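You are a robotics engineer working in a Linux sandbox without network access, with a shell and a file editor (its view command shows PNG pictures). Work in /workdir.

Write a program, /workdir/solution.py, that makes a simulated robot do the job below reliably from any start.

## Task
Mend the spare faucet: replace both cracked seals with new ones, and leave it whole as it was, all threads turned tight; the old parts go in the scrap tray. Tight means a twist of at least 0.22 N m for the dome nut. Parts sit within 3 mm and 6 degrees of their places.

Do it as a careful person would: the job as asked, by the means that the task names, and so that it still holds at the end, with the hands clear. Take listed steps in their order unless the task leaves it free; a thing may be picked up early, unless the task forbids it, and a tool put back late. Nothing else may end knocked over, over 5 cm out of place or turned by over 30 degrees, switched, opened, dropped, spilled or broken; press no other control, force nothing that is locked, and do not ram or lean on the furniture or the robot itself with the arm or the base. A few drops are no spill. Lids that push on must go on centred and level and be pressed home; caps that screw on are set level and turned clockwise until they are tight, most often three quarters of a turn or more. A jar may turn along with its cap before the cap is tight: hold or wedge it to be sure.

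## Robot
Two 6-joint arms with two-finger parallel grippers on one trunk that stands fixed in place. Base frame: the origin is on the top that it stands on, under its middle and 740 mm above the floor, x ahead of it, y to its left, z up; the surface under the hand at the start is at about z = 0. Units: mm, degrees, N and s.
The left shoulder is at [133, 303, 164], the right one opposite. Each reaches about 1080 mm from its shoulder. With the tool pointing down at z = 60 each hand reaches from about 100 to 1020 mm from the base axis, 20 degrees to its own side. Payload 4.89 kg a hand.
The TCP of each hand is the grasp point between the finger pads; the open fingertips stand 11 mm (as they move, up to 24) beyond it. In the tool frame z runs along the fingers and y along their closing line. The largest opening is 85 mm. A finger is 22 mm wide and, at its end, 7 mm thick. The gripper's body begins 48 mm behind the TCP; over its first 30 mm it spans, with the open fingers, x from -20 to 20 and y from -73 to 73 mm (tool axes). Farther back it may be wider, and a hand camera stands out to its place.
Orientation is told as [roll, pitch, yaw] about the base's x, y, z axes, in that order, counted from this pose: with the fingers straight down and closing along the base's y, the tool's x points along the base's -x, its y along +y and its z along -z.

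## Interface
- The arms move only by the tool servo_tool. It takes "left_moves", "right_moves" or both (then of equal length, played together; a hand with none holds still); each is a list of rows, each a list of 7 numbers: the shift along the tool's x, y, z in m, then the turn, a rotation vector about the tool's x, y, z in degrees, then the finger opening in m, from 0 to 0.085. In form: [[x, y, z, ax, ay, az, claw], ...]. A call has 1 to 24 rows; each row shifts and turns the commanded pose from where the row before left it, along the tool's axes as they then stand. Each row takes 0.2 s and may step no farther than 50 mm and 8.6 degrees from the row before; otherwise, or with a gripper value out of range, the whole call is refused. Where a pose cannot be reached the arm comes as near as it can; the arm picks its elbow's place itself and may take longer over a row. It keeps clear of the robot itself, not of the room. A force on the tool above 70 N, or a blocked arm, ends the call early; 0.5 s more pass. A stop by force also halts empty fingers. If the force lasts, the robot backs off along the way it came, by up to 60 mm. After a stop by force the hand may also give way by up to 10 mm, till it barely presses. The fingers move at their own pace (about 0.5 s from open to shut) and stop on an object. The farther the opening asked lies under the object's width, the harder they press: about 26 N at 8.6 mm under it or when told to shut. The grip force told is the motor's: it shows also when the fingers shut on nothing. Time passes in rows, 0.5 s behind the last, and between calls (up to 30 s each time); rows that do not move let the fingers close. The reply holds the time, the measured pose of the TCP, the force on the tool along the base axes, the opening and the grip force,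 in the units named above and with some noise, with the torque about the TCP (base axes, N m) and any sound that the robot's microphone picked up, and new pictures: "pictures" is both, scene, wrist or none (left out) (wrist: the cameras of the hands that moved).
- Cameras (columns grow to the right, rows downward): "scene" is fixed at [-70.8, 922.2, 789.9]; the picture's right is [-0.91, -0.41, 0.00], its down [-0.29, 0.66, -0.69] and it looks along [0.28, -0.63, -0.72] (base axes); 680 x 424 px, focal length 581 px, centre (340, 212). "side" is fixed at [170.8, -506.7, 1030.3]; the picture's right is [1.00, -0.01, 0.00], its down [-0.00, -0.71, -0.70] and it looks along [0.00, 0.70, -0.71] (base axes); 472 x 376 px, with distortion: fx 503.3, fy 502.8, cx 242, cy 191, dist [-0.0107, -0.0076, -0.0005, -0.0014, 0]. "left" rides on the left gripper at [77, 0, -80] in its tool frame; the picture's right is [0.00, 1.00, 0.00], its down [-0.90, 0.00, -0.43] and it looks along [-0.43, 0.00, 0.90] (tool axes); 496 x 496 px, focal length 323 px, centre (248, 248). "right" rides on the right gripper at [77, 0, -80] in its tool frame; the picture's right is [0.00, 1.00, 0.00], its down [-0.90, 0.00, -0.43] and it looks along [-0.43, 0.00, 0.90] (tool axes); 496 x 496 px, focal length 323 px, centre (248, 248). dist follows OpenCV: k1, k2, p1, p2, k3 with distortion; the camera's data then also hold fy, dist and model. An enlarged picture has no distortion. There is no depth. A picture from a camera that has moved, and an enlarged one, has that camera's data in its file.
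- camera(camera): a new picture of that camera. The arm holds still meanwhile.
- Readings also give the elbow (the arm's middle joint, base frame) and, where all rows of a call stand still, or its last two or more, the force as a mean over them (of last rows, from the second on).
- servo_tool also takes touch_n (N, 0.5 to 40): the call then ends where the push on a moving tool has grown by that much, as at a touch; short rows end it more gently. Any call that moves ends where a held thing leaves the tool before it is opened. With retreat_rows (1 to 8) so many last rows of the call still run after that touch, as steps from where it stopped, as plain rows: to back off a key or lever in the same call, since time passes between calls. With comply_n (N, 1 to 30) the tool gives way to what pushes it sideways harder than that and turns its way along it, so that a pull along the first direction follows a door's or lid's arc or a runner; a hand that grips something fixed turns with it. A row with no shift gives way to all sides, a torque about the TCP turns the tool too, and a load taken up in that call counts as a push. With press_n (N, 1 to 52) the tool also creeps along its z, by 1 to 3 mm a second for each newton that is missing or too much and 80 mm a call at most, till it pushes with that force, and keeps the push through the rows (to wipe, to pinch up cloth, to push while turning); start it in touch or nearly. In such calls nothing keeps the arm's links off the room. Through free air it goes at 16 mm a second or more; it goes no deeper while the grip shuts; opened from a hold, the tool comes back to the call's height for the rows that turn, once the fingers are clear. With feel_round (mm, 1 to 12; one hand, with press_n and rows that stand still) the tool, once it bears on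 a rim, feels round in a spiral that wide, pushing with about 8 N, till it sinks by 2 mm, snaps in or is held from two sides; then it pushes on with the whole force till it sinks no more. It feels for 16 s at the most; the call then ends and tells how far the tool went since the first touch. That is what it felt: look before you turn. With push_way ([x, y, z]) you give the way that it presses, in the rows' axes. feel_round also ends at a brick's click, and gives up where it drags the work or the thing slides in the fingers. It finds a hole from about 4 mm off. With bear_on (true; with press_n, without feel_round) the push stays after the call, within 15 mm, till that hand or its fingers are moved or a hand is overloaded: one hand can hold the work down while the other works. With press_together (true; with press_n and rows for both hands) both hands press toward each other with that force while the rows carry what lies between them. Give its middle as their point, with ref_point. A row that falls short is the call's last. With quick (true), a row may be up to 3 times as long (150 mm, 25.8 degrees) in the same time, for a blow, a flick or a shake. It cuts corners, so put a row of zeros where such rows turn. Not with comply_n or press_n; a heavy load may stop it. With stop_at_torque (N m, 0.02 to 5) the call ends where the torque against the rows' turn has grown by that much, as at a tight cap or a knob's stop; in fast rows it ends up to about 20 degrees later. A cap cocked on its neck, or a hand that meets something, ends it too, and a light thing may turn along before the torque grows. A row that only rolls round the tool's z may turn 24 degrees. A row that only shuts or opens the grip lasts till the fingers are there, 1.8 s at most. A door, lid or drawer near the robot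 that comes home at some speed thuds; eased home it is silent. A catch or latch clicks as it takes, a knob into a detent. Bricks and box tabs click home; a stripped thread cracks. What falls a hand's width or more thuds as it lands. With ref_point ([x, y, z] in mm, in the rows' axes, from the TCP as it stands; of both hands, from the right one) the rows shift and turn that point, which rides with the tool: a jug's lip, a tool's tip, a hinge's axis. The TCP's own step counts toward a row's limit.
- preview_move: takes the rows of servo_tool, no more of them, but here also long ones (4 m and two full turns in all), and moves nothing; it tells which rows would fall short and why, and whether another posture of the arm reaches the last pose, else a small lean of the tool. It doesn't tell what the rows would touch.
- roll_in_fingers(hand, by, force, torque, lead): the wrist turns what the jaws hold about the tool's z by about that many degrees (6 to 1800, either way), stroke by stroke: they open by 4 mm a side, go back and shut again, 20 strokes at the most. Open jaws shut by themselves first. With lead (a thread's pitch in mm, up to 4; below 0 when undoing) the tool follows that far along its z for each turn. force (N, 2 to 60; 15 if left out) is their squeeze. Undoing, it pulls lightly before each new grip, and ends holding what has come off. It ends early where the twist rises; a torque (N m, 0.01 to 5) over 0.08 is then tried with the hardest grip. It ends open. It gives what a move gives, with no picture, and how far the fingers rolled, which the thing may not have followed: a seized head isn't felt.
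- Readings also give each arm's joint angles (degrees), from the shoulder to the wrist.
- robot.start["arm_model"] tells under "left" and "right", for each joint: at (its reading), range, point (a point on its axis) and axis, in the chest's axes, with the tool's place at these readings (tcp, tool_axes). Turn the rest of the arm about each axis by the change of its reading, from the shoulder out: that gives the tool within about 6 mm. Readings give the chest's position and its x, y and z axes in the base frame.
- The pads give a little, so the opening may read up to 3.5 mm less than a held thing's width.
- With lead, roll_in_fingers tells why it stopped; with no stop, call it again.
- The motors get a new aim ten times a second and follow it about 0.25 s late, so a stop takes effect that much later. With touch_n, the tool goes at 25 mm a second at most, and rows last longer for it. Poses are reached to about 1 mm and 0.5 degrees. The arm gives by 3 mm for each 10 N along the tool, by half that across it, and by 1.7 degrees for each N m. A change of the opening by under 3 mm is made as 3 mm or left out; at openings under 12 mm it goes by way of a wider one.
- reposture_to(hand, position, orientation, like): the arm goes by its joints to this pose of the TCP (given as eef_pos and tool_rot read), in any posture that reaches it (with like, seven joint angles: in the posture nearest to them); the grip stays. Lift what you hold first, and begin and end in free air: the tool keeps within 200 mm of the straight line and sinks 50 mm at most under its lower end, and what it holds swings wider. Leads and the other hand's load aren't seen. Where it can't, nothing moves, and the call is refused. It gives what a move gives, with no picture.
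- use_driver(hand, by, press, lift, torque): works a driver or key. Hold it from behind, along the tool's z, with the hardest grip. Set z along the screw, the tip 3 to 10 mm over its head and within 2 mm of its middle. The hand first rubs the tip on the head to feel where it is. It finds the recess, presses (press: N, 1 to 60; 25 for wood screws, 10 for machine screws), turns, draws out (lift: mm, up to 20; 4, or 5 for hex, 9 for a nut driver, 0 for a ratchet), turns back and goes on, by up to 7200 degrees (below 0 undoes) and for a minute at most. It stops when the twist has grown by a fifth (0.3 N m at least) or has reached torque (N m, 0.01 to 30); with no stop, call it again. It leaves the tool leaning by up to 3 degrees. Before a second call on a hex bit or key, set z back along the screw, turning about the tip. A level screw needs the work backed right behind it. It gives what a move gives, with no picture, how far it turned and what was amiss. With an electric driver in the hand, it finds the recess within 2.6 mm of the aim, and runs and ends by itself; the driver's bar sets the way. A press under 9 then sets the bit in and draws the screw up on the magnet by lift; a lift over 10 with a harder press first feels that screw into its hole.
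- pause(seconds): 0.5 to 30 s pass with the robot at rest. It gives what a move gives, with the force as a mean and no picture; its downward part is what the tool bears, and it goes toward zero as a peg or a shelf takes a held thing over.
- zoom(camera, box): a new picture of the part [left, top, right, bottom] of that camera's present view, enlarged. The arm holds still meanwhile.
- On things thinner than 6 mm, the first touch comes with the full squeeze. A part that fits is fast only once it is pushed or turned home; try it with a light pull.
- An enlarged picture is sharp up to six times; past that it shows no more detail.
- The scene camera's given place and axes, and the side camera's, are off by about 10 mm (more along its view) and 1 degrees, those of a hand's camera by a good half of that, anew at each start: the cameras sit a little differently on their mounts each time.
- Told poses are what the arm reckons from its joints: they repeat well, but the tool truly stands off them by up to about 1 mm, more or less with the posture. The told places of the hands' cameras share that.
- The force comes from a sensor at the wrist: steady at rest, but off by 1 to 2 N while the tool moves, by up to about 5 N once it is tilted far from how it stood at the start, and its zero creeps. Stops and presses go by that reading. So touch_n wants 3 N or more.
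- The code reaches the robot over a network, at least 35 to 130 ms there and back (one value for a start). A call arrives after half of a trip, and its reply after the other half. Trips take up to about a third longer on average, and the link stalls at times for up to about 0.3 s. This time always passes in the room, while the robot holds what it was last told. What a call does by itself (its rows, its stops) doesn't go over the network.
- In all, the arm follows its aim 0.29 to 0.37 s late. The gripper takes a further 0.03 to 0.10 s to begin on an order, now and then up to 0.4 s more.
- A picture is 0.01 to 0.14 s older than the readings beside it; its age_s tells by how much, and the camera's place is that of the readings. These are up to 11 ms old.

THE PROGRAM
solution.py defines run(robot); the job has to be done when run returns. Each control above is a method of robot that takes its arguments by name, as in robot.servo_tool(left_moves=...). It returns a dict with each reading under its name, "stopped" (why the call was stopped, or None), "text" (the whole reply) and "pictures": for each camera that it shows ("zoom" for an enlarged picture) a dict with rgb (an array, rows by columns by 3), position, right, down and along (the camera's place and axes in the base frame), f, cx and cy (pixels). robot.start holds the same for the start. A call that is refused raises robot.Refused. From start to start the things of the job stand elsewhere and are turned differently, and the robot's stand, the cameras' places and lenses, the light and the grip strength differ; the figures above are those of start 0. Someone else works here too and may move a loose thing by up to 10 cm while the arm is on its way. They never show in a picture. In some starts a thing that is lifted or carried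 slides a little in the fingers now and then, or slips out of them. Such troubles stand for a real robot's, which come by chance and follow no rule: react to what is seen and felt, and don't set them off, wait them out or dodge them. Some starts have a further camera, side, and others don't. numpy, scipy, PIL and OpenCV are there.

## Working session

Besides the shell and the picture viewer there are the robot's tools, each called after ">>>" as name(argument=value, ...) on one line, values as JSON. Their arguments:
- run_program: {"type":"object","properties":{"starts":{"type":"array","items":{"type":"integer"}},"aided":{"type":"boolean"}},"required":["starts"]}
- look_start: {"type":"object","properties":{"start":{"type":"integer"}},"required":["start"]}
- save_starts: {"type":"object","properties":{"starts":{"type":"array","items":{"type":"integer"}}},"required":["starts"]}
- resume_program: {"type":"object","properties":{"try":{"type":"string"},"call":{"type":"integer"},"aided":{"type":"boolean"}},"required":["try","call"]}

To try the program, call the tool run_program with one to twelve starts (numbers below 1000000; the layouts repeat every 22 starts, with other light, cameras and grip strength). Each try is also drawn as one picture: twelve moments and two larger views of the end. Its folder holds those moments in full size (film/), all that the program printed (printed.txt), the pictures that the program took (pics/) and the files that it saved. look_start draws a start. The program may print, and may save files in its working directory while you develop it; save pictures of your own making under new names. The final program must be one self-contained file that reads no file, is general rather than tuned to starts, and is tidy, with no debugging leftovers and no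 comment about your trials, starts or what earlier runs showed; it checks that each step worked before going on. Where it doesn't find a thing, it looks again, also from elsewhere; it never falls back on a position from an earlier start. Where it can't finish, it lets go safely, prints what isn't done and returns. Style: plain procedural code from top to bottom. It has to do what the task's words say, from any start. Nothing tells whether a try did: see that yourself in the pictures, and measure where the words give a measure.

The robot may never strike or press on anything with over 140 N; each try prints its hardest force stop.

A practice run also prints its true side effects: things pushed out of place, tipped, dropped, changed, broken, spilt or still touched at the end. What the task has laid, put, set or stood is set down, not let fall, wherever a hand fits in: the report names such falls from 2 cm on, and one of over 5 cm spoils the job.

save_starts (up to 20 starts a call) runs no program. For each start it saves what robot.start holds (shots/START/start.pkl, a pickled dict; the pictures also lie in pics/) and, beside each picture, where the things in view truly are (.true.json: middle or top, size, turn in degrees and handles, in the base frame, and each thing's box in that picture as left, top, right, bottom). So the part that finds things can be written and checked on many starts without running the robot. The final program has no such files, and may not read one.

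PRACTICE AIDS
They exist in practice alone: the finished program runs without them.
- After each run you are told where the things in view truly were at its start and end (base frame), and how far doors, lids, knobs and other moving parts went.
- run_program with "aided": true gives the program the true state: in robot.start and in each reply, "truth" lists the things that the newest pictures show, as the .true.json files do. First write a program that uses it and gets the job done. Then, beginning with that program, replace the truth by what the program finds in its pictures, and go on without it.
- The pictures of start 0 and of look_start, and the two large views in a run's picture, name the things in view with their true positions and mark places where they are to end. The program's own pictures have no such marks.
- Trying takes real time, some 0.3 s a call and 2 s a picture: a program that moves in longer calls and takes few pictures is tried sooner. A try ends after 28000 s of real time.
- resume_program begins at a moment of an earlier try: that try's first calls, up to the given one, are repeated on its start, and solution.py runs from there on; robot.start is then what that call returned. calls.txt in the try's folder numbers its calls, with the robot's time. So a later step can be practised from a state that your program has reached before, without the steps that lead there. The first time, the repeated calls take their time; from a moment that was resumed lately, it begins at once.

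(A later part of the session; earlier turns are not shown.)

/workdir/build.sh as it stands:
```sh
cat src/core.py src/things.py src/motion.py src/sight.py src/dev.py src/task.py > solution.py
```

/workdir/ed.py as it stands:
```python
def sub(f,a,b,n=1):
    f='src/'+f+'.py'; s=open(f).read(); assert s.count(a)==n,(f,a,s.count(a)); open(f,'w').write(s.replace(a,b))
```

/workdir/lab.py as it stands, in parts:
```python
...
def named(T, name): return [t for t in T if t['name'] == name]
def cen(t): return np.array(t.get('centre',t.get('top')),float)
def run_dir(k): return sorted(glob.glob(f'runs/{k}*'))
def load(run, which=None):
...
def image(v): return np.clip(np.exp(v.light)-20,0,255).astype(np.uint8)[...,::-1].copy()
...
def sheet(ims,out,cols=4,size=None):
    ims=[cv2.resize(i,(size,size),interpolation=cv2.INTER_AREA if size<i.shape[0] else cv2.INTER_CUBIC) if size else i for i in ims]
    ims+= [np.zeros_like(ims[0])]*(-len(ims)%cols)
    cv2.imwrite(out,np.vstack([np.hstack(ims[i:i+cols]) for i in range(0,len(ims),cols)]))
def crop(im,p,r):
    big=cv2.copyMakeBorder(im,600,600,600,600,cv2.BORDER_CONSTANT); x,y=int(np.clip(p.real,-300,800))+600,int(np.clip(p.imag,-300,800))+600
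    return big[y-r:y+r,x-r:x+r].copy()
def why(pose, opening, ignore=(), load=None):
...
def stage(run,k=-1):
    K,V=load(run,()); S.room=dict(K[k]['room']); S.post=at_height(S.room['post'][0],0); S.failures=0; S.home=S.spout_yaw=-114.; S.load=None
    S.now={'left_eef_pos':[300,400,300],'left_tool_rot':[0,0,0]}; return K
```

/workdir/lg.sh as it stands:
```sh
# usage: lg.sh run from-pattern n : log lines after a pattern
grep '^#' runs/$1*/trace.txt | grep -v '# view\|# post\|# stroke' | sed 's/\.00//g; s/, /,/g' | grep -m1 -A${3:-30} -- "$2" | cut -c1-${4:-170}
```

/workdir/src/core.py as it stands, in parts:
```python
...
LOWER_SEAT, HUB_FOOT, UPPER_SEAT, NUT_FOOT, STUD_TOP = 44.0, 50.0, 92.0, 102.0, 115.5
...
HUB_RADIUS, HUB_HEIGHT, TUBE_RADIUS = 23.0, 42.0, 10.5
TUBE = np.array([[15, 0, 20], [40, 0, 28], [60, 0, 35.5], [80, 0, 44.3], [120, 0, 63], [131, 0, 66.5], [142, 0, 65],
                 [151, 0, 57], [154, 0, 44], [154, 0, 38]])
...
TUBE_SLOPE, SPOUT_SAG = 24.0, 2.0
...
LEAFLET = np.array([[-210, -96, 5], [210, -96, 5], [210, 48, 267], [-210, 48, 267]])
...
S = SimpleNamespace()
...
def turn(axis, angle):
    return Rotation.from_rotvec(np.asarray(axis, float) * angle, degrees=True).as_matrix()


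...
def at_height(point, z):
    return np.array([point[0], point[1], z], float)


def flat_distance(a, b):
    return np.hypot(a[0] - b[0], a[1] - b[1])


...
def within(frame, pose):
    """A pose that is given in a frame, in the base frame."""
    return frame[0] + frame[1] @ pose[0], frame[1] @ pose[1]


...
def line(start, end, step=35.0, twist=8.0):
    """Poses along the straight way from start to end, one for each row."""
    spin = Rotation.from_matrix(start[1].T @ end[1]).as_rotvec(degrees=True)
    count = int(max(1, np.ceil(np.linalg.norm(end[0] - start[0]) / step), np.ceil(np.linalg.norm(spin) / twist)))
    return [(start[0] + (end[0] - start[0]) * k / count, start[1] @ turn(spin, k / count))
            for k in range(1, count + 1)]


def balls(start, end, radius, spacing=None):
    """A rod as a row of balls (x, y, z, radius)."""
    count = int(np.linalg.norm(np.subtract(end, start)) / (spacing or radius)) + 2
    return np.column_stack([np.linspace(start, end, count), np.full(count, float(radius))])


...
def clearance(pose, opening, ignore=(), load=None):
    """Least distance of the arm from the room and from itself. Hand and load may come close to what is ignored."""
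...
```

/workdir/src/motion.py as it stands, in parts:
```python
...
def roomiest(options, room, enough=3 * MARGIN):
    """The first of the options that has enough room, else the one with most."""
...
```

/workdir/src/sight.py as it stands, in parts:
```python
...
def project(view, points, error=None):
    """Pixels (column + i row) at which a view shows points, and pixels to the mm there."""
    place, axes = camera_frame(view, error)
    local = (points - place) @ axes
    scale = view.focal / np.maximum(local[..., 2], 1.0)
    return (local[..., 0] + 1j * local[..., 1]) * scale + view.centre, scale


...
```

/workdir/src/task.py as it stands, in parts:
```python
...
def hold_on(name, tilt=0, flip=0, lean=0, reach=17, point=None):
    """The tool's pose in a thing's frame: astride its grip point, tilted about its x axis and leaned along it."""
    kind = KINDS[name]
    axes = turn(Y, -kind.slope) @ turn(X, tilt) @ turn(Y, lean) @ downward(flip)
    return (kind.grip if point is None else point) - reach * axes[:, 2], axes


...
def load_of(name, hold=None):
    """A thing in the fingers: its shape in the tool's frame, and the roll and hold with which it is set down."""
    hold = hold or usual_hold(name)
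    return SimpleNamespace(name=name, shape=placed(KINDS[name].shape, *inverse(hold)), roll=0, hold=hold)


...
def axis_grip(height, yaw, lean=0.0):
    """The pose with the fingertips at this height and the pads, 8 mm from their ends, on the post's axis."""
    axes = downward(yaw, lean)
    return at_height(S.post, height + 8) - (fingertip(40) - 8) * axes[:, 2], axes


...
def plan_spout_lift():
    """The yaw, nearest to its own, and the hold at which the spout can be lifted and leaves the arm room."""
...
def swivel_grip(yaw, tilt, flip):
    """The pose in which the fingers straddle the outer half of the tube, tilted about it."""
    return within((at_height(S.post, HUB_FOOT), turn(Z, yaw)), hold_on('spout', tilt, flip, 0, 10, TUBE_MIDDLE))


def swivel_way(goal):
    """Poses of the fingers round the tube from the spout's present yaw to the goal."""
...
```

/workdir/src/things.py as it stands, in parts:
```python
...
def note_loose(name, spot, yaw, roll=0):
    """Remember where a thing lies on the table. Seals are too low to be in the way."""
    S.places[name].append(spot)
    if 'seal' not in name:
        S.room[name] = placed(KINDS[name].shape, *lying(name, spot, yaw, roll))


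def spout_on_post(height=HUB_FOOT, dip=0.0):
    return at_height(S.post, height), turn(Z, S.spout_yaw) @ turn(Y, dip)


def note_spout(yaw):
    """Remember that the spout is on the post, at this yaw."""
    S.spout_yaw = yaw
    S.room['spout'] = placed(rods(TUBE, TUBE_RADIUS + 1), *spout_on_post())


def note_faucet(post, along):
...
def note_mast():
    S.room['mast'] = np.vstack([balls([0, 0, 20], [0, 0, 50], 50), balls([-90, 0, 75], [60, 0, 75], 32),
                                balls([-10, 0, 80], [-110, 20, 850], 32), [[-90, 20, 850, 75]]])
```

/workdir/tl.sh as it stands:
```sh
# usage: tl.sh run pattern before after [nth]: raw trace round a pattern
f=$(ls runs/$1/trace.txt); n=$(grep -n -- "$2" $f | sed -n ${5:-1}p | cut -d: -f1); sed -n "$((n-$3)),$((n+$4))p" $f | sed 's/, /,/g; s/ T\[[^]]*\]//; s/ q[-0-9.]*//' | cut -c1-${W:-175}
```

```bash
cd /workdir; cat > t8.py <<'EOF'
from lab import *
run=run_dir(sys.argv[1])[0]
stage(run)
note_spout(-114.)
def room(option):
    note_spout(option[0])
    over = np.sort([clearance(axis_grip(UPPER_SEAT, yaw), 54, ('post', 'spout')) for yaw in range(0, 360, 30)])
    del S.room['spout']
    P=[within(spout_on_post(HUB_FOOT + up), option[1]) for up in (0,45,90)]
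    L=load_of('spout', option[1]).shape
    return round(over[6]), [why(p,40,('post','faucet'),L)[0][0] for p in P]
for lean in (24,13,5,0):
    for yaw in range(-90,-40,6):
        print(lean,yaw,room((yaw,hold_on('spout',lean=lean,reach=9))))
note_spout(-114.)
print(plan_spout_lift()[0])
EOF
python3 t8.py 058_start3
```

```text
24 -90 (-5, [('mast/upper', -11), ('mast/upper', -24), ('mast/upper', -26)])
24 -84 (8, [('mast/upper', -4), ('mast/upper', -17), ('mast/upper', -22)])
24 -78 (21, [('mast/upper', 4), ('mast/upper', -10), ('mast/upper', -15)])
24 -72 (24, [('mast/upper', 14), ('mast/upper', -4), ('mast/upper', -9)])
24 -66 (24, [('mast/upper', 23), ('mast/upper', 4), ('mast/upper', -3)])
24 -60 (24, [('leaflet/hand', 14), ('mast/upper', 12), ('mast/upper', 3)])
24 -54 (24, [('leaflet/hand', 3), ('mast/upper', 19), ('mast/upper', 10)])
24 -48 (24, [('leaflet/hand', -7), ('leaflet/hand', 14), ('mast/upper', 16)])
24 -42 (24, [('leaflet/hand', -13), ('leaflet/hand', 6), ('mast/upper', 21)])
13 -90 (-5, [('self', -23), ('self', -43), ('self', -43)])
13 -84 (8, [('self', -11), ('self', -27), ('self', -27)])
13 -78 (21, [('self', 1), ('self', -12), ('self', -12)])
13 -72 (24, [('self', 14), ('self', 3), ('self', 5)])
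13 -66 (24, [('self', 15), ('self', 15), ('self', 20)])
13 -60 (24, [('leaflet/hand', 14), ('self', 16), ('self', 27)])
13 -54 (24, [('leaflet/hand', 3), ('self', 17), ('self', 29)])
13 -48 (24, [('leaflet/hand', -7), ('leaflet/hand', 14), ('self', 32)])
13 -42 (24, [('leaflet/hand', -13), ('leaflet/hand', 6), ('leaflet/hand', 27)])
5 -90 (-5, [('self', -29), ('self', -50), ('self', -50)])
5 -84 (8, [('self', -19), ('self', -36), ('self', -35)])
5 -78 (21, [('self', -8), ('self', -22), ('self', -20)])
5 -72 (24, [('self', 2), ('self', -10), ('self', -5)])
5 -66 (24, [('self', 3), ('self', 0), ('self', 5)])
5 -60 (24, [('self', 0), ('self', -3), ('self', 6)])
5 -54 (24, [('self', -3), ('self', -5), ('self', 5)])
5 -48 (24, [('leaflet/hand', -7), ('self', -6), ('self', 6)])
5 -42 (24, [('leaflet/hand', -13), ('self', -6), ('self', 7)])
0 -90 (-5, [('self', -31), ('self', -53), ('self', -52)])
0 -84 (8, [('self', -22), ('self', -39), ('self', -37)])
0 -78 (21, [('self', -13), ('self', -27), ('self', -23)])
0 -72 (24, [('self', -3), ('self', -15), ('self', -8)])
0 -66 (24, [('self', -4), ('self', -9), ('self', -7)])
0 -60 (24, [('self', -9), ('self', -13), ('self', -6)])
0 -54 (24, [('self', -13), ('self', -17), ('self', -7)])
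0 -48 (24, [('self', -17), ('self', -20), ('self', -8)])
0 -42 (24, [('self', -21), ('self', -22), ('self', -8)])
-186.0
```

```bash
cd /workdir; ls shots | tr '\n' ' '; ls shots/3 shots/3/pics; python3 -c "
import json
T=json.load(open('shots/3/pics/000_scene.true.json'))
print(type(T)); print(T if isinstance(T,dict) and len(str(T))<600 else str(T)[:900])"
```

```text
0 1 10 100010 1001 1019 11 1120 12 13 14 15 16 17 18 19 2 20 2002 21 211 22 23 29 3 3003 312 4 4004 413 44 45 46 47 48 49 5 50 5005 51 514 52 53 54 55 56 57 58 59 6 60 6006 61 615 62 7 70007 716 8 80008 817 9 90009 918 shots/3:
pics
start.pkl

shots/3/pics:
000_left.json
000_left.png
000_left.true.json
000_right.json
000_right.png
000_right.true.json
000_scene.json
000_scene.png
000_scene.true.json
000_side.json
000_side.png
000_side.true.json
<class 'dict'>
{'time_s': 0.0, 'things': [{'name': 'seal', 'centre': [342.0, 36.0, 5.0], 'size': [36.0, 36.0, 10.0], 'yaw': -170.0, 'tilt': 0, 'foot_top_z': [0.0, 10.0], 'box': [423, 228, 434, 239]}, {'name': 'swivel spout', 'centre': [226.0, 455.0, 89.0], 'size': [188.0, 46.0, 78.0], 'yaw': -114.0, 'tilt': 0, 'foot_top_z': [50.0, 128.0]}, {'name': 'seal', 'centre': [146.0, 144.0, 5.0], 'size': [36.0, 36.0, 10.0], 'yaw': -133.0, 'tilt': 0, 'foot_top_z': [0.0, 10.0], 'box': [362, 246, 373, 257]}, {'name': 'dome nut', 'centre': [255.0, 520.0, 115.0], 'size': [40.0, 40.0, 27.0], 'yaw': -90.0, 'tilt': 0, 'foot_top_z': [102.0, 129.0]}, {'name': 'fix scrap', 'top': [162.0, 296.0, 4.0], 'size': [124.0, 94.0], 'yaw': -8.0}, {'name': 'leaflet', 'centre': [423.0, 327.0, 133.0], 'size': [420.0, 193.0, 265.0], 'yaw': -94.0, 'tilt': 0, 'foot_top_z': [0.0, 265.0], 'box': [335, 76, 462, 223]}, {'name': 'vent cap', 'c
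```

```bash
cd /workdir; cat >> lab.py <<'EOF'
def truth_of(start):
    T={}
    for f in sorted(glob.glob(f'shots/{start}/pics/*.true.json')):
        for t in json.load(open(f))['things']:
            if t['name']=='leaflet' and cen(t)[1]<0: continue
            T.setdefault((t['name'],tuple(np.round(cen(t)[:2]/20))),t)
    return list(T.values())
def stage_truth(start, shift=(0,0,0)):
    T=truth_of(start); S.room={}; S.places=defaultdict(list); S.shoulder=np.array([60,420,164.1]); note_mast()
    S.post=at_height(cen(named(T,'dome nut')[0]),0); note_faucet(S.post,Y); S.failures=0; S.home=-114.; S.load=None; note_spout(-114.)
    l=min(named(T,'leaflet'),key=lambda t:flat_distance(cen(t),S.post)); corners=at_height(cen(l),0)+shift+LEAFLET@turn(Z,l['yaw']).T
    S.room['leaflet'] = np.vstack([balls(foot, top, 14, 20) for foot, top in zip(np.linspace(corners[0], corners[1], 22), np.linspace(corners[3], corners[2], 22))])
    t=named(T,'fix scrap')[0]; note_loose('tray',at_height(cen(t),0),t['yaw'])
    S.now={'left_eef_pos':[300,400,300],'left_tool_rot':[0,0,0]}; return T
EOF
cat > t8.py <<'EOF'
from lab import *
def room(option):
    note_spout(option[0])
    over = np.sort([clearance(axis_grip(UPPER_SEAT, yaw), 54, ('post', 'spout')) for yaw in range(0, 360, 30)])
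    sw=max(clearance(swivel_grip(option[0], tilt, flip), 38, ('spout',)) for tilt in range(-48,49,16) for flip in (0,180))
    del S.room['spout']
    P=[within(spout_on_post(HUB_FOOT + up), option[1]) for up in (0,45,90)]
    L=load_of('spout', option[1]).shape
    return round(min(over[6], sw, *[clearance(p,40,('post','faucet'),L) for p in P]))
for start in range(22):
    stage_truth(start)
    for lean in (24,13):
        r=[(yaw,room((yaw,hold_on('spout',lean=lean,reach=9)))) for yaw in range(-210,-17,6)]
        print(start,lean,' '.join(f'{y}:{v}' for y,v in r if v>9))
EOF
python3 t8.py
```

```text
0 24 -48:15 -42:20 -36:23 -30:23 -24:23 -18:23
0 13 -210:23 -204:23 -198:21 -192:18 -186:14 -66:14 -60:15 -54:16 -48:17 -42:19 -36:22 -30:23 -24:23 -18:23
1 24 -210:53 -204:53 -198:53 -192:53 -186:53 -180:53 -174:53 -168:53 -162:50 -156:44 -150:30 -144:18 -90:10 -84:22 -78:24 -72:30 -66:36 -60:42 -54:45 -48:50 -42:45 -36:36 -30:31 -24:33 -18:39
1 13 -210:53 -204:53 -198:53 -192:53 -186:53 -180:53 -174:53 -168:53 -162:53 -156:44 -150:34 -144:27 -138:16 -78:20 -72:30 -66:36 -60:42 -54:45 -48:50 -42:45 -36:36 -30:31 -24:33 -18:39
2 24 -48:15 -42:20 -36:23 -30:23 -24:23 -18:23
2 13 -210:23 -204:23 -198:21 -192:18 -186:14 -66:14 -60:15 -54:16 -48:17 -42:19 -36:22 -30:23 -24:23 -18:23
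3 24 
3 13 -210:23 -204:23 -198:21 -192:18 -186:14 -66:14 -60:14
4 24 
4 13 -210:23 -204:23 -198:21 -192:18 -186:14 -66:14 -60:12
5 24 -48:15 -42:20 -36:23 -30:23 -24:23 -18:23
5 13 -210:23 -204:23 -198:21 -192:18 -186:14 -66:14 -60:15 -54:16 -48:17 -42:19 -36:22 -30:23 -24:23 -18:23
6 24 -210:53 -204:53 -198:53 -192:53 -186:53 -180:53 -174:53 -168:53 -162:50 -156:44 -150:30 -144:18 -90:10 -84:22 -78:24 -72:30 -66:36 -60:42 -54:48 -48:53 -42:53 -36:53 -30:46 -24:39 -18:34
6 13 -210:53 -204:53 -198:53 -192:53 -186:53 -180:53 -174:53 -168:53 -162:53 -156:44 -150:34 -144:27 -138:16 -78:20 -72:30 -66:36 -60:42 -54:48 -48:53 -42:53 -36:53 -30:46 -24:39 -18:34
7 24 -210:53 -204:53 -198:53 -192:53 -186:53 -180:53 -174:53 -168:53 -162:50 -156:44 -150:30 -144:18 -90:10 -84:22 -78:24 -72:30 -66:36 -60:42 -54:48 -48:53 -42:53 -36:53 -30:53 -24:53 -18:53
7 13 -210:53 -204:53 -198:53 -192:53 -186:53 -180:53 -174:53 -168:53 -162:53 -156:44 -150:34 -144:27 -138:16 -78:20 -72:30 -66:36 -60:42 -54:48 -48:53 -42:53 -36:53 -30:53 -24:53 -18:53
8 24 -48:15 -42:20 -36:23 -30:23 -24:23 -18:23
8 13 -210:23 -204:23 -198:21 -192:18 -186:14 -66:14 -60:15 -54:16 -48:17 -42:19 -36:22 -30:23 -24:23 -18:23
9 24 -48:15 -42:20 -36:23 -30:21 -24:15 -18:10
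9 13 -210:23 -204:23 -198:21 -192:18 -186:14 -66:14 -60:15 -54:16 -48:17 -42:19 -36:22 -30:21 -24:15 -18:10
10 24 -48:15 -42:20 -36:23 -30:23 -24:23 -18:23
10 13 -210:23 -204:23 -198:21 -192:18 -186:14 -66:14 -60:15 -54:16 -48:17 -42:19 -36:22 -30:23 -24:23 -18:23
11 24 -210:53 -204:53 -198:53 -192:53 -186:53 -180:53 -174:53 -168:53 -162:50 -156:44 -150:30 -144:18 -90:10 -84:22 -78:24 -72:30 -66:36 -60:42 -54:48 -48:53 -42:53 -36:53 -30:53 -24:53 -18:53
11 13 -210:53 -204:53 -198:53 -192:53 -186:53 -180:53 -174:53 -168:53 -162:53 -156:44 -150:34 -144:27 -138:16 -78:20 -72:30 -66:36 -60:42 -54:48 -48:53 -42:53 -36:53 -30:53 -24:53 -18:53
12 24 -48:15 -42:20 -36:23 -30:23 -24:23 -18:23
12 13 -210:23 -204:23 -198:21 -192:18 -186:14 -66:14 -60:15 -54:16 -48:17 -42:19 -36:22 -30:23 -24:23 -18:23
13 24 -210:53 -204:53 -198:53 -192:53 -186:53 -180:53 -174:53 -168:53 -162:50 -156:44 -150:30 -144:18 -90:10 -84:22 -78:24 -72:30 -66:36 -60:42 -54:48 -48:53 -42:53 -36:53 -30:53 -24:53 -18:53
13 13 -210:53 -204:53 -198:53 -192:53 -186:53 -180:53 -174:53 -168:53 -162:53 -156:44 -150:34 -144:27 -138:16 -78:20 -72:30 -66:36 -60:42 -54:48 -48:53 -42:53 -36:53 -30:53 -24:53 -18:53
14 24 -48:15 -42:20 -36:23 -30:23 -24:23 -18:23
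14 13 -210:23 -204:23 -198:21 -192:18 -186:14 -66:14 -60:15 -54:16 -48:17 -42:19 -36:22 -30:23 -24:23 -18:23
15 24 -48:15 -42:20 -36:23 -30:23 -24:23 -18:23
15 13 -210:23 -204:23 -198:21 -192:18 -186:14 -66:14 -60:15 -54:16 -48:17 -42:19 -36:22 -30:23 -24:23 -18:23
16 24 -48:15 -42:20 -36:23 -30:23 -24:23 -18:23
16 13 -210:23 -204:23 -198:21 -192:18 -186:14 -66:14 -60:15 -54:16 -48:17 -42:19 -36:22 -30:23 -24:23 -18:23
17 24 -210:53 -204:53 -198:53 -192:53 -186:53 -180:53 -174:53 -168:53 -162:50 -156:44 -150:30 -144:18 -90:10 -84:22 -78:24 -72:30 -66:36 -60:42 -54:48 -48:53 -42:53 -36:53 -30:53 -24:53 -18:53
17 13 -210:53 -204:53 -198:53 -192:53 -186:53 -180:53 -174:53 -168:53 -162:53 -156:44 -150:34 -144:27 -138:16 -78:20 -72:30 -66:36 -60:42 -54:48 -48:53 -42:53 -36:53 -30:53 -24:53 -18:53
18 24 -210:53 -204:53 -198:53 -192:53 -186:53 -180:53 -174:53 -168:53 -162:50 -156:44 -150:30 -144:18 -90:10 -84:22 -78:24 -72:30 -66:36 -60:42 -54:48 -48:53 -42:53 -36:53 -30:53 -24:53 -18:53
18 13 -210:53 -204:53 -198:53 -192:53 -186:53 -180:53 -174:53 -168:53 -162:53 -156:44 -150:34 -144:27 -138:16 -78:20 -72:30 -66:36 -60:42 -54:48 -48:53 -42:53 -36:53 -30:53 -24:53 -18:53
19 24 -210:53 -204:53 -198:53 -192:53 -186:53 -180:53 -174:53 -168:53 -162:50 -156:44 -150:30 -144:18 -90:10 -84:22 -78:24 -72:30 -66:33 -60:37 -54:43 -48:41 -42:30 -36:22 -30:14
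19 13 -210:53 -204:53 -198:53 -192:53 -186:53 -180:53 -174:53 -168:53 -162:53 -156:44 -150:34 -144:27 -138:16 -78:20 -72:30 -66:33 -60:37 -54:43 -48:41 -42:30 -36:22 -30:14
20 24 -48:15 -42:20 -36:23 -30:23 -24:23 -18:23
20 13 -210:23 -204:23 -198:21 -192:18 -186:14 -66:14 -60:15 -54:16 -48:17 -42:19 -36:22 -30:23 -24:23 -18:23
21 24 -48:15 -42:11
21 13 -210:23 -204:23 -198:21 -192:18 -186:14 -66:14 -60:15 -54:16 -48:17 -42:11
```

```bash
cd /workdir; cat > e1.py <<'EOF'
from ed import sub
sub('task','''        return roomiest([(S.home + side * offset, hold_on('spout', lean=lean, reach=9)) for lean in (TUBE_SLOPE, 13)
                         for offset in range(0, 100, 6) for side in (1, -1)], room, 16)
''','''        return roomiest([(S.home + offset, hold_on('spout', lean=lean, reach=9)) for lean in (TUBE_SLOPE, 13)
                         for offset in range(0, 100, 3)], room, 16)
''')
EOF
python3 e1.py; sh build.sh; cat > t8.py <<'EOF'
from lab import *
for start in (0,1,3,4,9,19,21):
  for shift in ((0,0,0),(-5,0,0),(5,0,0)):
    stage_truth(start,shift); t=time.time()
    yaw,hold=plan_spout_lift(); out=[]
    def log(*a): out.append(a[1:])
    swivel_way(yaw); note_spout(yaw); swivel_way(-113.)
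    print(start,shift,yaw,round(np.degrees(np.arccos(-hold[1][2,2]))),[(o[2],round(o[3])) for o in out],round(time.time()-t,1))
EOF
python3 t8.py
```

```text
/workdir/t8.py:8: RuntimeWarning: invalid value encountered in arccos
  print(start,shift,yaw,round(np.degrees(np.arccos(-hold[1][2,2]))),[(o[2],round(o[3])) for o in out],round(time.time()-t,1))
Traceback (most recent call last):
  File "/workdir/t8.py", line 8, in <module>
    print(start,shift,yaw,round(np.degrees(np.arccos(-hold[1][2,2]))),[(o[2],round(o[3])) for o in out],round(time.time()-t,1))
                          ~~~~~^^^^^^^^^^^^^^^^^^^^^^^^^^^^^^^^^^^^^^
ValueError: cannot convert float NaN to integer
```

>>> run_program(starts=[3], aided=true)

```text
start 3: the program ran to its end; ended at 1107 s after 572 calls; force stops 0; side effects: none; picture: runs/059_start3/film.png
truly, at the start (base frame, mm): seal middle [342.0, 36.0, 5.0], turned -170.0 degrees; swivel spout middle [226.0, 455.0, 89.0], turned -114.0 degrees; seal middle [146.0, 144.0, 5.0], turned -133.0 degrees; dome nut middle [255.0, 520.0, 115.0], turned -90.0 degrees; fix scrap top [162.0, 296.0, 4.0], turned -8.0 degrees; leaflet middle [423.0, 327.0, 133.0], turned -94.0 degrees; vent cap middle [315.0, -175.0, 8.0], turned -90.0 degrees; spares block middle [250.0, 45.0, 10.0], turned -90.0 degrees; scrap tray middle [162.0, 296.0, 11.0], turned -8.0 degrees
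truly, at the end (base frame, mm): seal middle [256.0, 520.0, 97.0], turned 45.0 degrees; swivel spout middle [225.0, 455.0, 89.0], turned -115.0 degrees; seal middle [255.0, 519.0, 49.0], turned -156.0 degrees; dome nut middle [255.0, 520.0, 115.0], turned 74.0 degrees; cracked seal middle [139.0, 297.0, 9.0], turned -120.0 degrees; cracked seal middle [184.0, 288.0, 9.0], turned -43.0 degrees; fix scrap top [163.0, 295.0, 4.0], turned -8.0 degrees; scrap tray middle [163.0, 295.0, 11.0], turned -8.0 degrees; leaflet middle [423.0, 327.0, 133.0], turned -94.0 degrees; spares block middle [250.0, 45.0, 10.0], turned -90.0 degrees; seedling pot middle [313.0, -335.0, 24.0], turned -90.0 degrees; seedling pot middle [313.0, -255.0, 24.0], turned -90.0 degrees; pot deck middle [435.0, -325.0, 13.0], turned -90.0 degrees; seedling pot middle [240.0, -375.0, 24.0], turned -90.0 degrees; seedling pot middle [240.0, -295.0, 24.0], turned -90.0 degrees; leaflet middle [629.0, -500.0, 133.0], turned -90.0 degrees
Trying to take the spout off: the spout slipped out of the fingers
Trying to take the spout off: the spout did not come to rest
The faucet is mended.
```

```bash
cd /workdir; sh lg.sh 059_start3 "== take the spout off" 24 200; sh tl.sh 059_start3 "== take the spout off" 0 22
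```

```text
# == take the spout off 0 375.50
# TROUBLE the spout slipped out of the fingers [279.1,478.0,144.0]
# == take the spout off 1 403.10
# stack 122.36
# spout -57 1.02 3
# park spout [430.8,822.9,0.0] -30
# laid at -7.73
# TROUBLE the spout did not come to rest [479.6,794.3,26.4]
# park spout [524.5,788.5,0.0] -60
# laid at -7.93
# park spout [255.8,779.8,0.0] 0
# laid at -7.73
# park spout [255.8,869.8,0.0] -30
# laid at -7.83
# == take the spout off 2 511
# stack 87.26
#   sight spout [[[268,864],330,180,0.59,1,0],[[261,868],330,0,0.52,1,0],[[275,858],134,0,0.39,1,0]]
#   sight spout [[[261,867],330,0,0.47,1,0],[[261,867],330,0,0.47,1,0],[[269,863],330,180,0.45,1,0]]
# located spout [261.0,867.3,0.0] 330.22 0 0.47 [TRUE,[328,828,28],-30,13]
# == pull the lower cracked seal 0 541.40
#   sight tray [[[164,299],171,0,0.67,1,0],[[277,448],88,0,0.53,0,1],[[277,448],268,0,0.53,0,1]]
#   sight tray [[[163,297],352,0,0.63,1,0],[[164,298],352,0,0.63,1,0],[[163,297],352,0,0.63,1,0]]
# located tray [163.5,297.5,0.0] 352.10 0 0.63 [TRUE,[162,296,4],-8,None]
#   sight old seal [[[182,287],0,0,0.57,1,0],[[202,259],0,0,0.31,0,0],[[208,314],0,0,0.22,0,0]]
# in tray [[182.0,287.4,0.0]]
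# == take the spout off 0 375.50
377.1 p[204.1,287.2,163.9] r[0.1,-4.5,165.1] F[-0.1,0.8,-0.7] w44.5/0.0 e[0.0,0.0,0.1]   | head pan,tilt: [46.5,64.3]
383.1 p[258.6,359.1,419.8] r[1.0,5.3,68.0] F[0.3,0.9,-1.3] w44.5/0.0 e[-0.7,0.1,0.4]   | head pan,tilt: [46.5,64.3]
388.6 p[274.3,486.4,322.1] r[0.0,-9.2,-59.5] F[-0.5,0.7,-0.3] w44.5/0.1 e[-1.2,-0.1,0.3]   | head pan,tilt: [46.5,64.3]
390.3 p[274.7,485.8,158.3] r[-0.1,-9.2,-59.5] F[-0.8,1.3,-0.6] w44.5/0.0 e[-0.8,-0.7,0.0]   | head pan,tilt: [46.5,64.3]
391.5 p[277.6,480.9,121.3] r[0.0,-9.1,-59.5] F[-0.2,1.2,-0.4] w44.5/0.1 e[-0.9,-0.4,0.6]   | head pan,tilt: [46.5,64.3]
393.6 p[280.2,476.5,88.9] r[0.0,-9.1,-59.4] F[0.2,1.1,-0.2] w44.5/0.1 e[-0.8,-0.5,-0.2] {'touch_n': 5}  | head pan,tilt: [46.5,64.3]
394.8 p[280.4,476.7,89.1] r[0.0,-9.1,-59.5] F[0.8,1.5,-0.3] w20.8/31.6 e[-0.6,-0.3,-0.0]   | head pan,tilt: [46.5,64.3]
396.3 p[279.8,477.4,91.7] r[0.2,-11.0,-59.6] F[-0.2,0.8,-3.4] w20.8/32.0 e[-0.5,-0.8,-0.6]   | head pan,tilt: [46.5,64.3]
399.6 p[279.1,478.0,144.0] r[0.2,-11.1,-59.6] F[0.1,1.0,-1.8] w0.0/25.6 e[-1.2,-0.2,-17.3] {'touch_n': 15} stopped in row 14 (left hand): the held thing left the tool; the com
# TROUBLE the spout slipped out of the fingers [279.1,478.0,144.0]
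400.7 p[279.0,478.1,144.3] r[0.2,-11.1,-59.6] F[0.0,1.1,-1.9] w6.0/0.1 e[-0.1,0.1,0.3]   | head pan,tilt: [46.5,64.3]
401.9 p[279.0,478.1,144.3] r[0.2,-11.1,-59.6] F[-0.1,1.1,-1.6] w12.7/0.1 e[-0.1,0.1,0.3]   | head pan,tilt: [46.5,64.3]
403.1 p[274.4,485.9,192.8] r[0.2,-11.0,-59.6] F[0.0,1.3,-1.0] w12.7/0.0 e[0.3,-0.3,-0.3]   | head pan,tilt: [46.5,64.3]
# == take the spout off 1 403.10
405.4 p[256.4,519.8,170.2] r[0.1,-0.2,-15.2] F[-0.6,1.2,-0.4] w12.7/0.1 e[0.6,-0.0,-0.3]   | head pan,tilt: [46.5,64.3]
406.4 p[256.5,519.5,160.5] r[0.1,-0.2,-15.2] F[0.8,0.8,-0.8] w12.7/0.0 e[0.7,-0.3,0.0]   | head pan,tilt: [46.5,64.3]
407.5 p[256.5,519.4,160.5] r[0.1,-0.2,-15.2] F[0.4,1.1,-0.8] w28.9/0.0 e[0.7,-0.4,0.0]   | head pan,tilt: [46.5,64.3]
409.4 p[256.2,520.7,145.1] r[0.1,-0.2,-15.2] F[-0.6,1.3,-0.8] w28.9/0.0 e[0.4,0.9,35.4] {'touch_n': 4.0} stopped in row 6 (left hand): the force on the tool changed by as much
# stack 122.36
410.3 p[255.7,520.0,150.2] r[0.1,-0.2,-15.2] F[-0.2,1.4,-1.3] w28.9/0.1 e[-0.5,-0.7,0.1]   | head pan,tilt: [46.5,64.3]
411.3 p[255.8,520.1,170.1] r[0.1,-0.2,-15.2] F[0.3,1.4,-1.7] w28.9/0.1 e[-0.4,-0.6,-0.4]   | head pan,tilt: [46.5,64.3]
414.0 p[339.8,519.6,249.1] r[-0.2,40.5,0.2] F[-1.7,-1.1,-2.0] w28.9/0.1 e[-0.2,-0.2,0.2]   | head pan,tilt: [46.5,64.3]
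```

View /workdir/runs/059_start3/film.png

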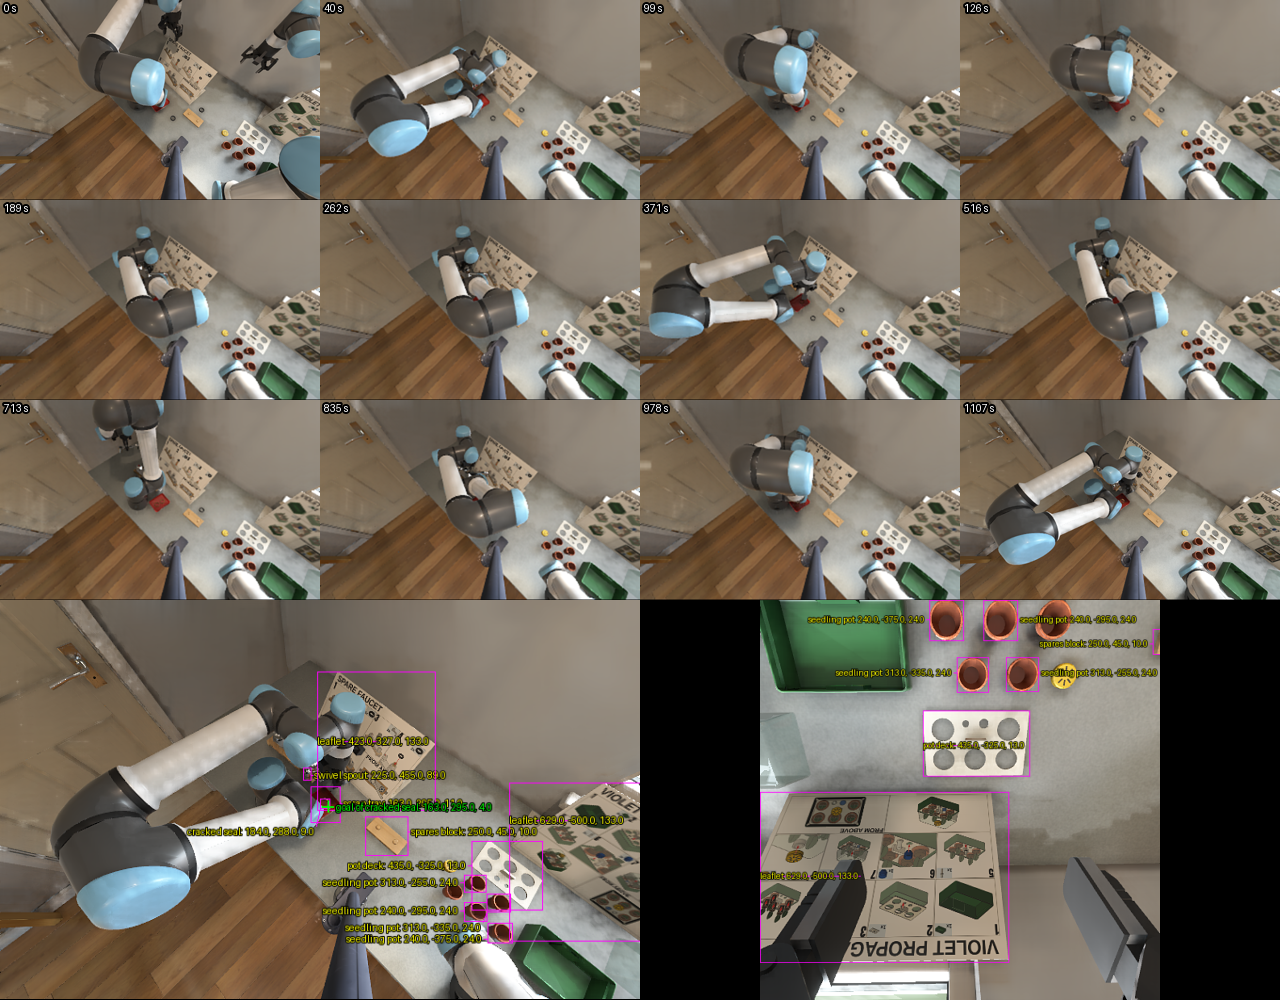

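```bash
cd /workdir; cat > t9.py <<'EOF'
from lab import *
K,V=load('runs/057_start0')
print([ (t['centre'],t['yaw'],t['tilt'],t['size'],t.get('foot_top_z')) for t in named(K[-1]['truth'],'swivel spout')])
ims=[]
for v in V[:4]:
    im=image(v); p=project(v,np.array([425.,695,17]))[0]
    ims.append(cv2.resize(crop(im,p,150),(600,600),interpolation=cv2.INTER_CUBIC))
sheet(ims,'o.png',2)
EOF
python3 t9.py
```

```text
[([425.0, 695.0, 17.0], -30.0, 94, [188.0, 46.0, 78.0], [-14.0, 47.0])]
```

View /workdir/o.png

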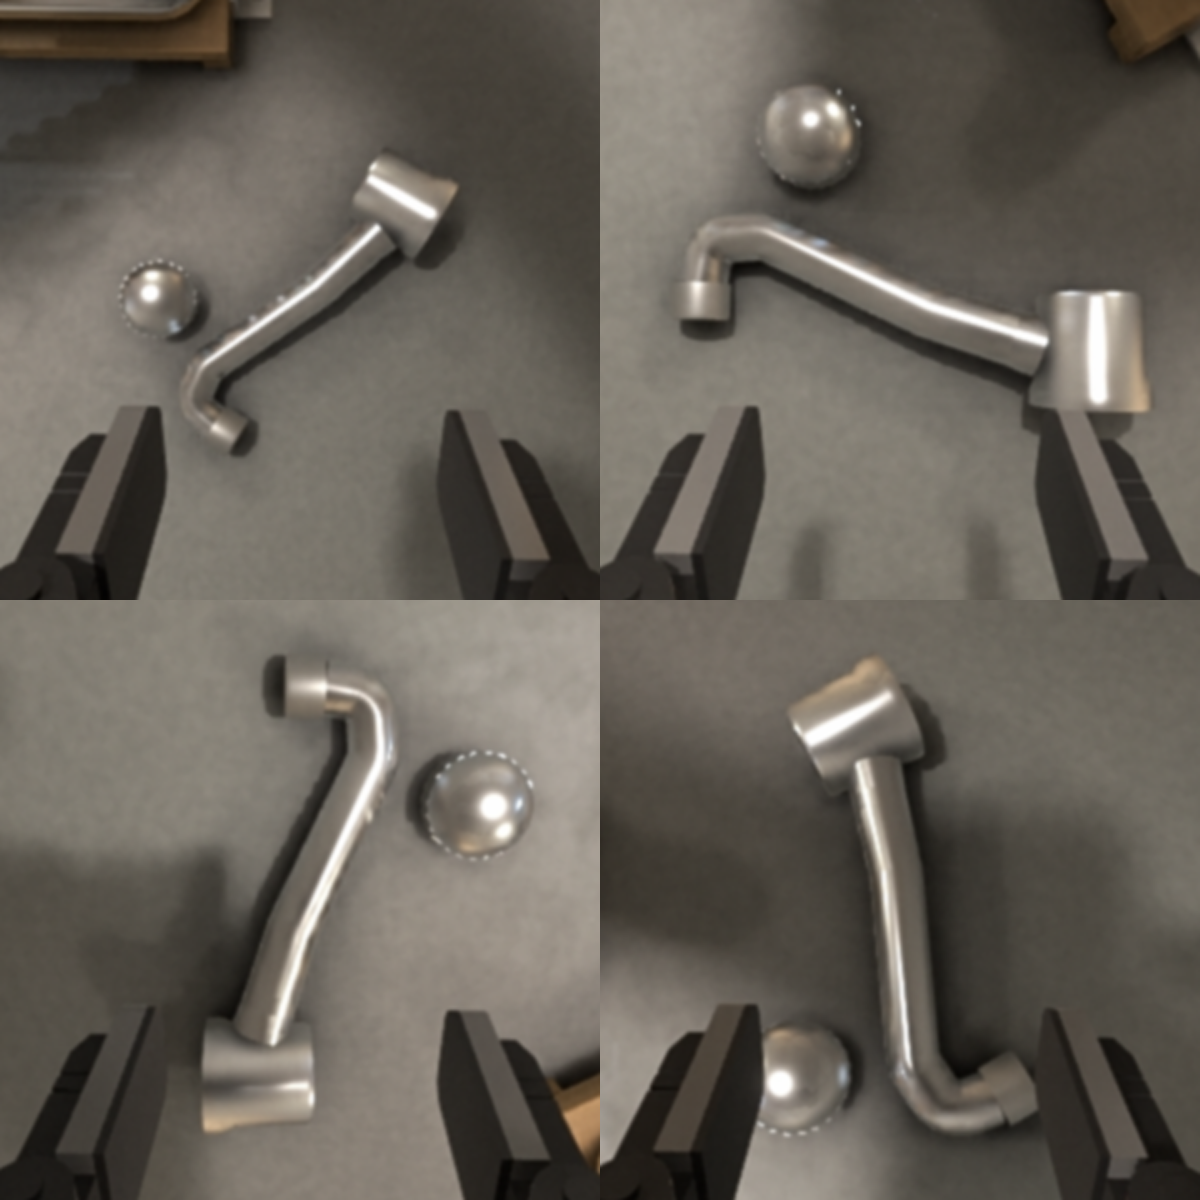

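```bash
cd /workdir; cat > t9.py <<'EOF'
from lab import *
K,V=load('runs/057_start0')
ims=[]
for roll in (94,):
  axes=turn(Z,-30)@turn(Y,2.8)@turn(X,roll); origin=np.array([425.,695,17])-axes@[71,0,39]
  print(origin)
  for v in V[1:4]:
    k=5; xs,zs=np.meshgrid(np.arange(-35,180,1/k),np.arange(88,-10,-1/k))
    P=origin+np.stack([xs,0*xs,zs],-1)@axes.T; px=project(v,P)[0]
    im=cv2.remap(image(v),px.real.astype(np.float32),px.imag.astype(np.float32),cv2.INTER_CUBIC)
    im=np.clip(im.astype(float)*1.3,0,255).astype(np.uint8)
    f=lambda x,z:(int((x+35)*k),int((88-z)*k))
    for x in range(-20,180,20):
        for z in range(0,90,20): cv2.drawMarker(im,f(x,z),(0,255,255),cv2.MARKER_CROSS,6)
    for a,b in zip(TUBE,TUBE[1:]):
        d=(b-a)/np.linalg.norm(b-a); n=np.array([-d[2],0,d[0]])*TUBE_RADIUS
        for s in (1,-1): cv2.line(im,f(*(a+s*n)[::2]),f(*(b+s*n)[::2]),(0,255,0),1)
    ims.append(im)
cv2.imwrite('o.png',np.vstack(ims))
EOF
python3 t9.py
```

```text
[383.2 764.1  23.2]
```

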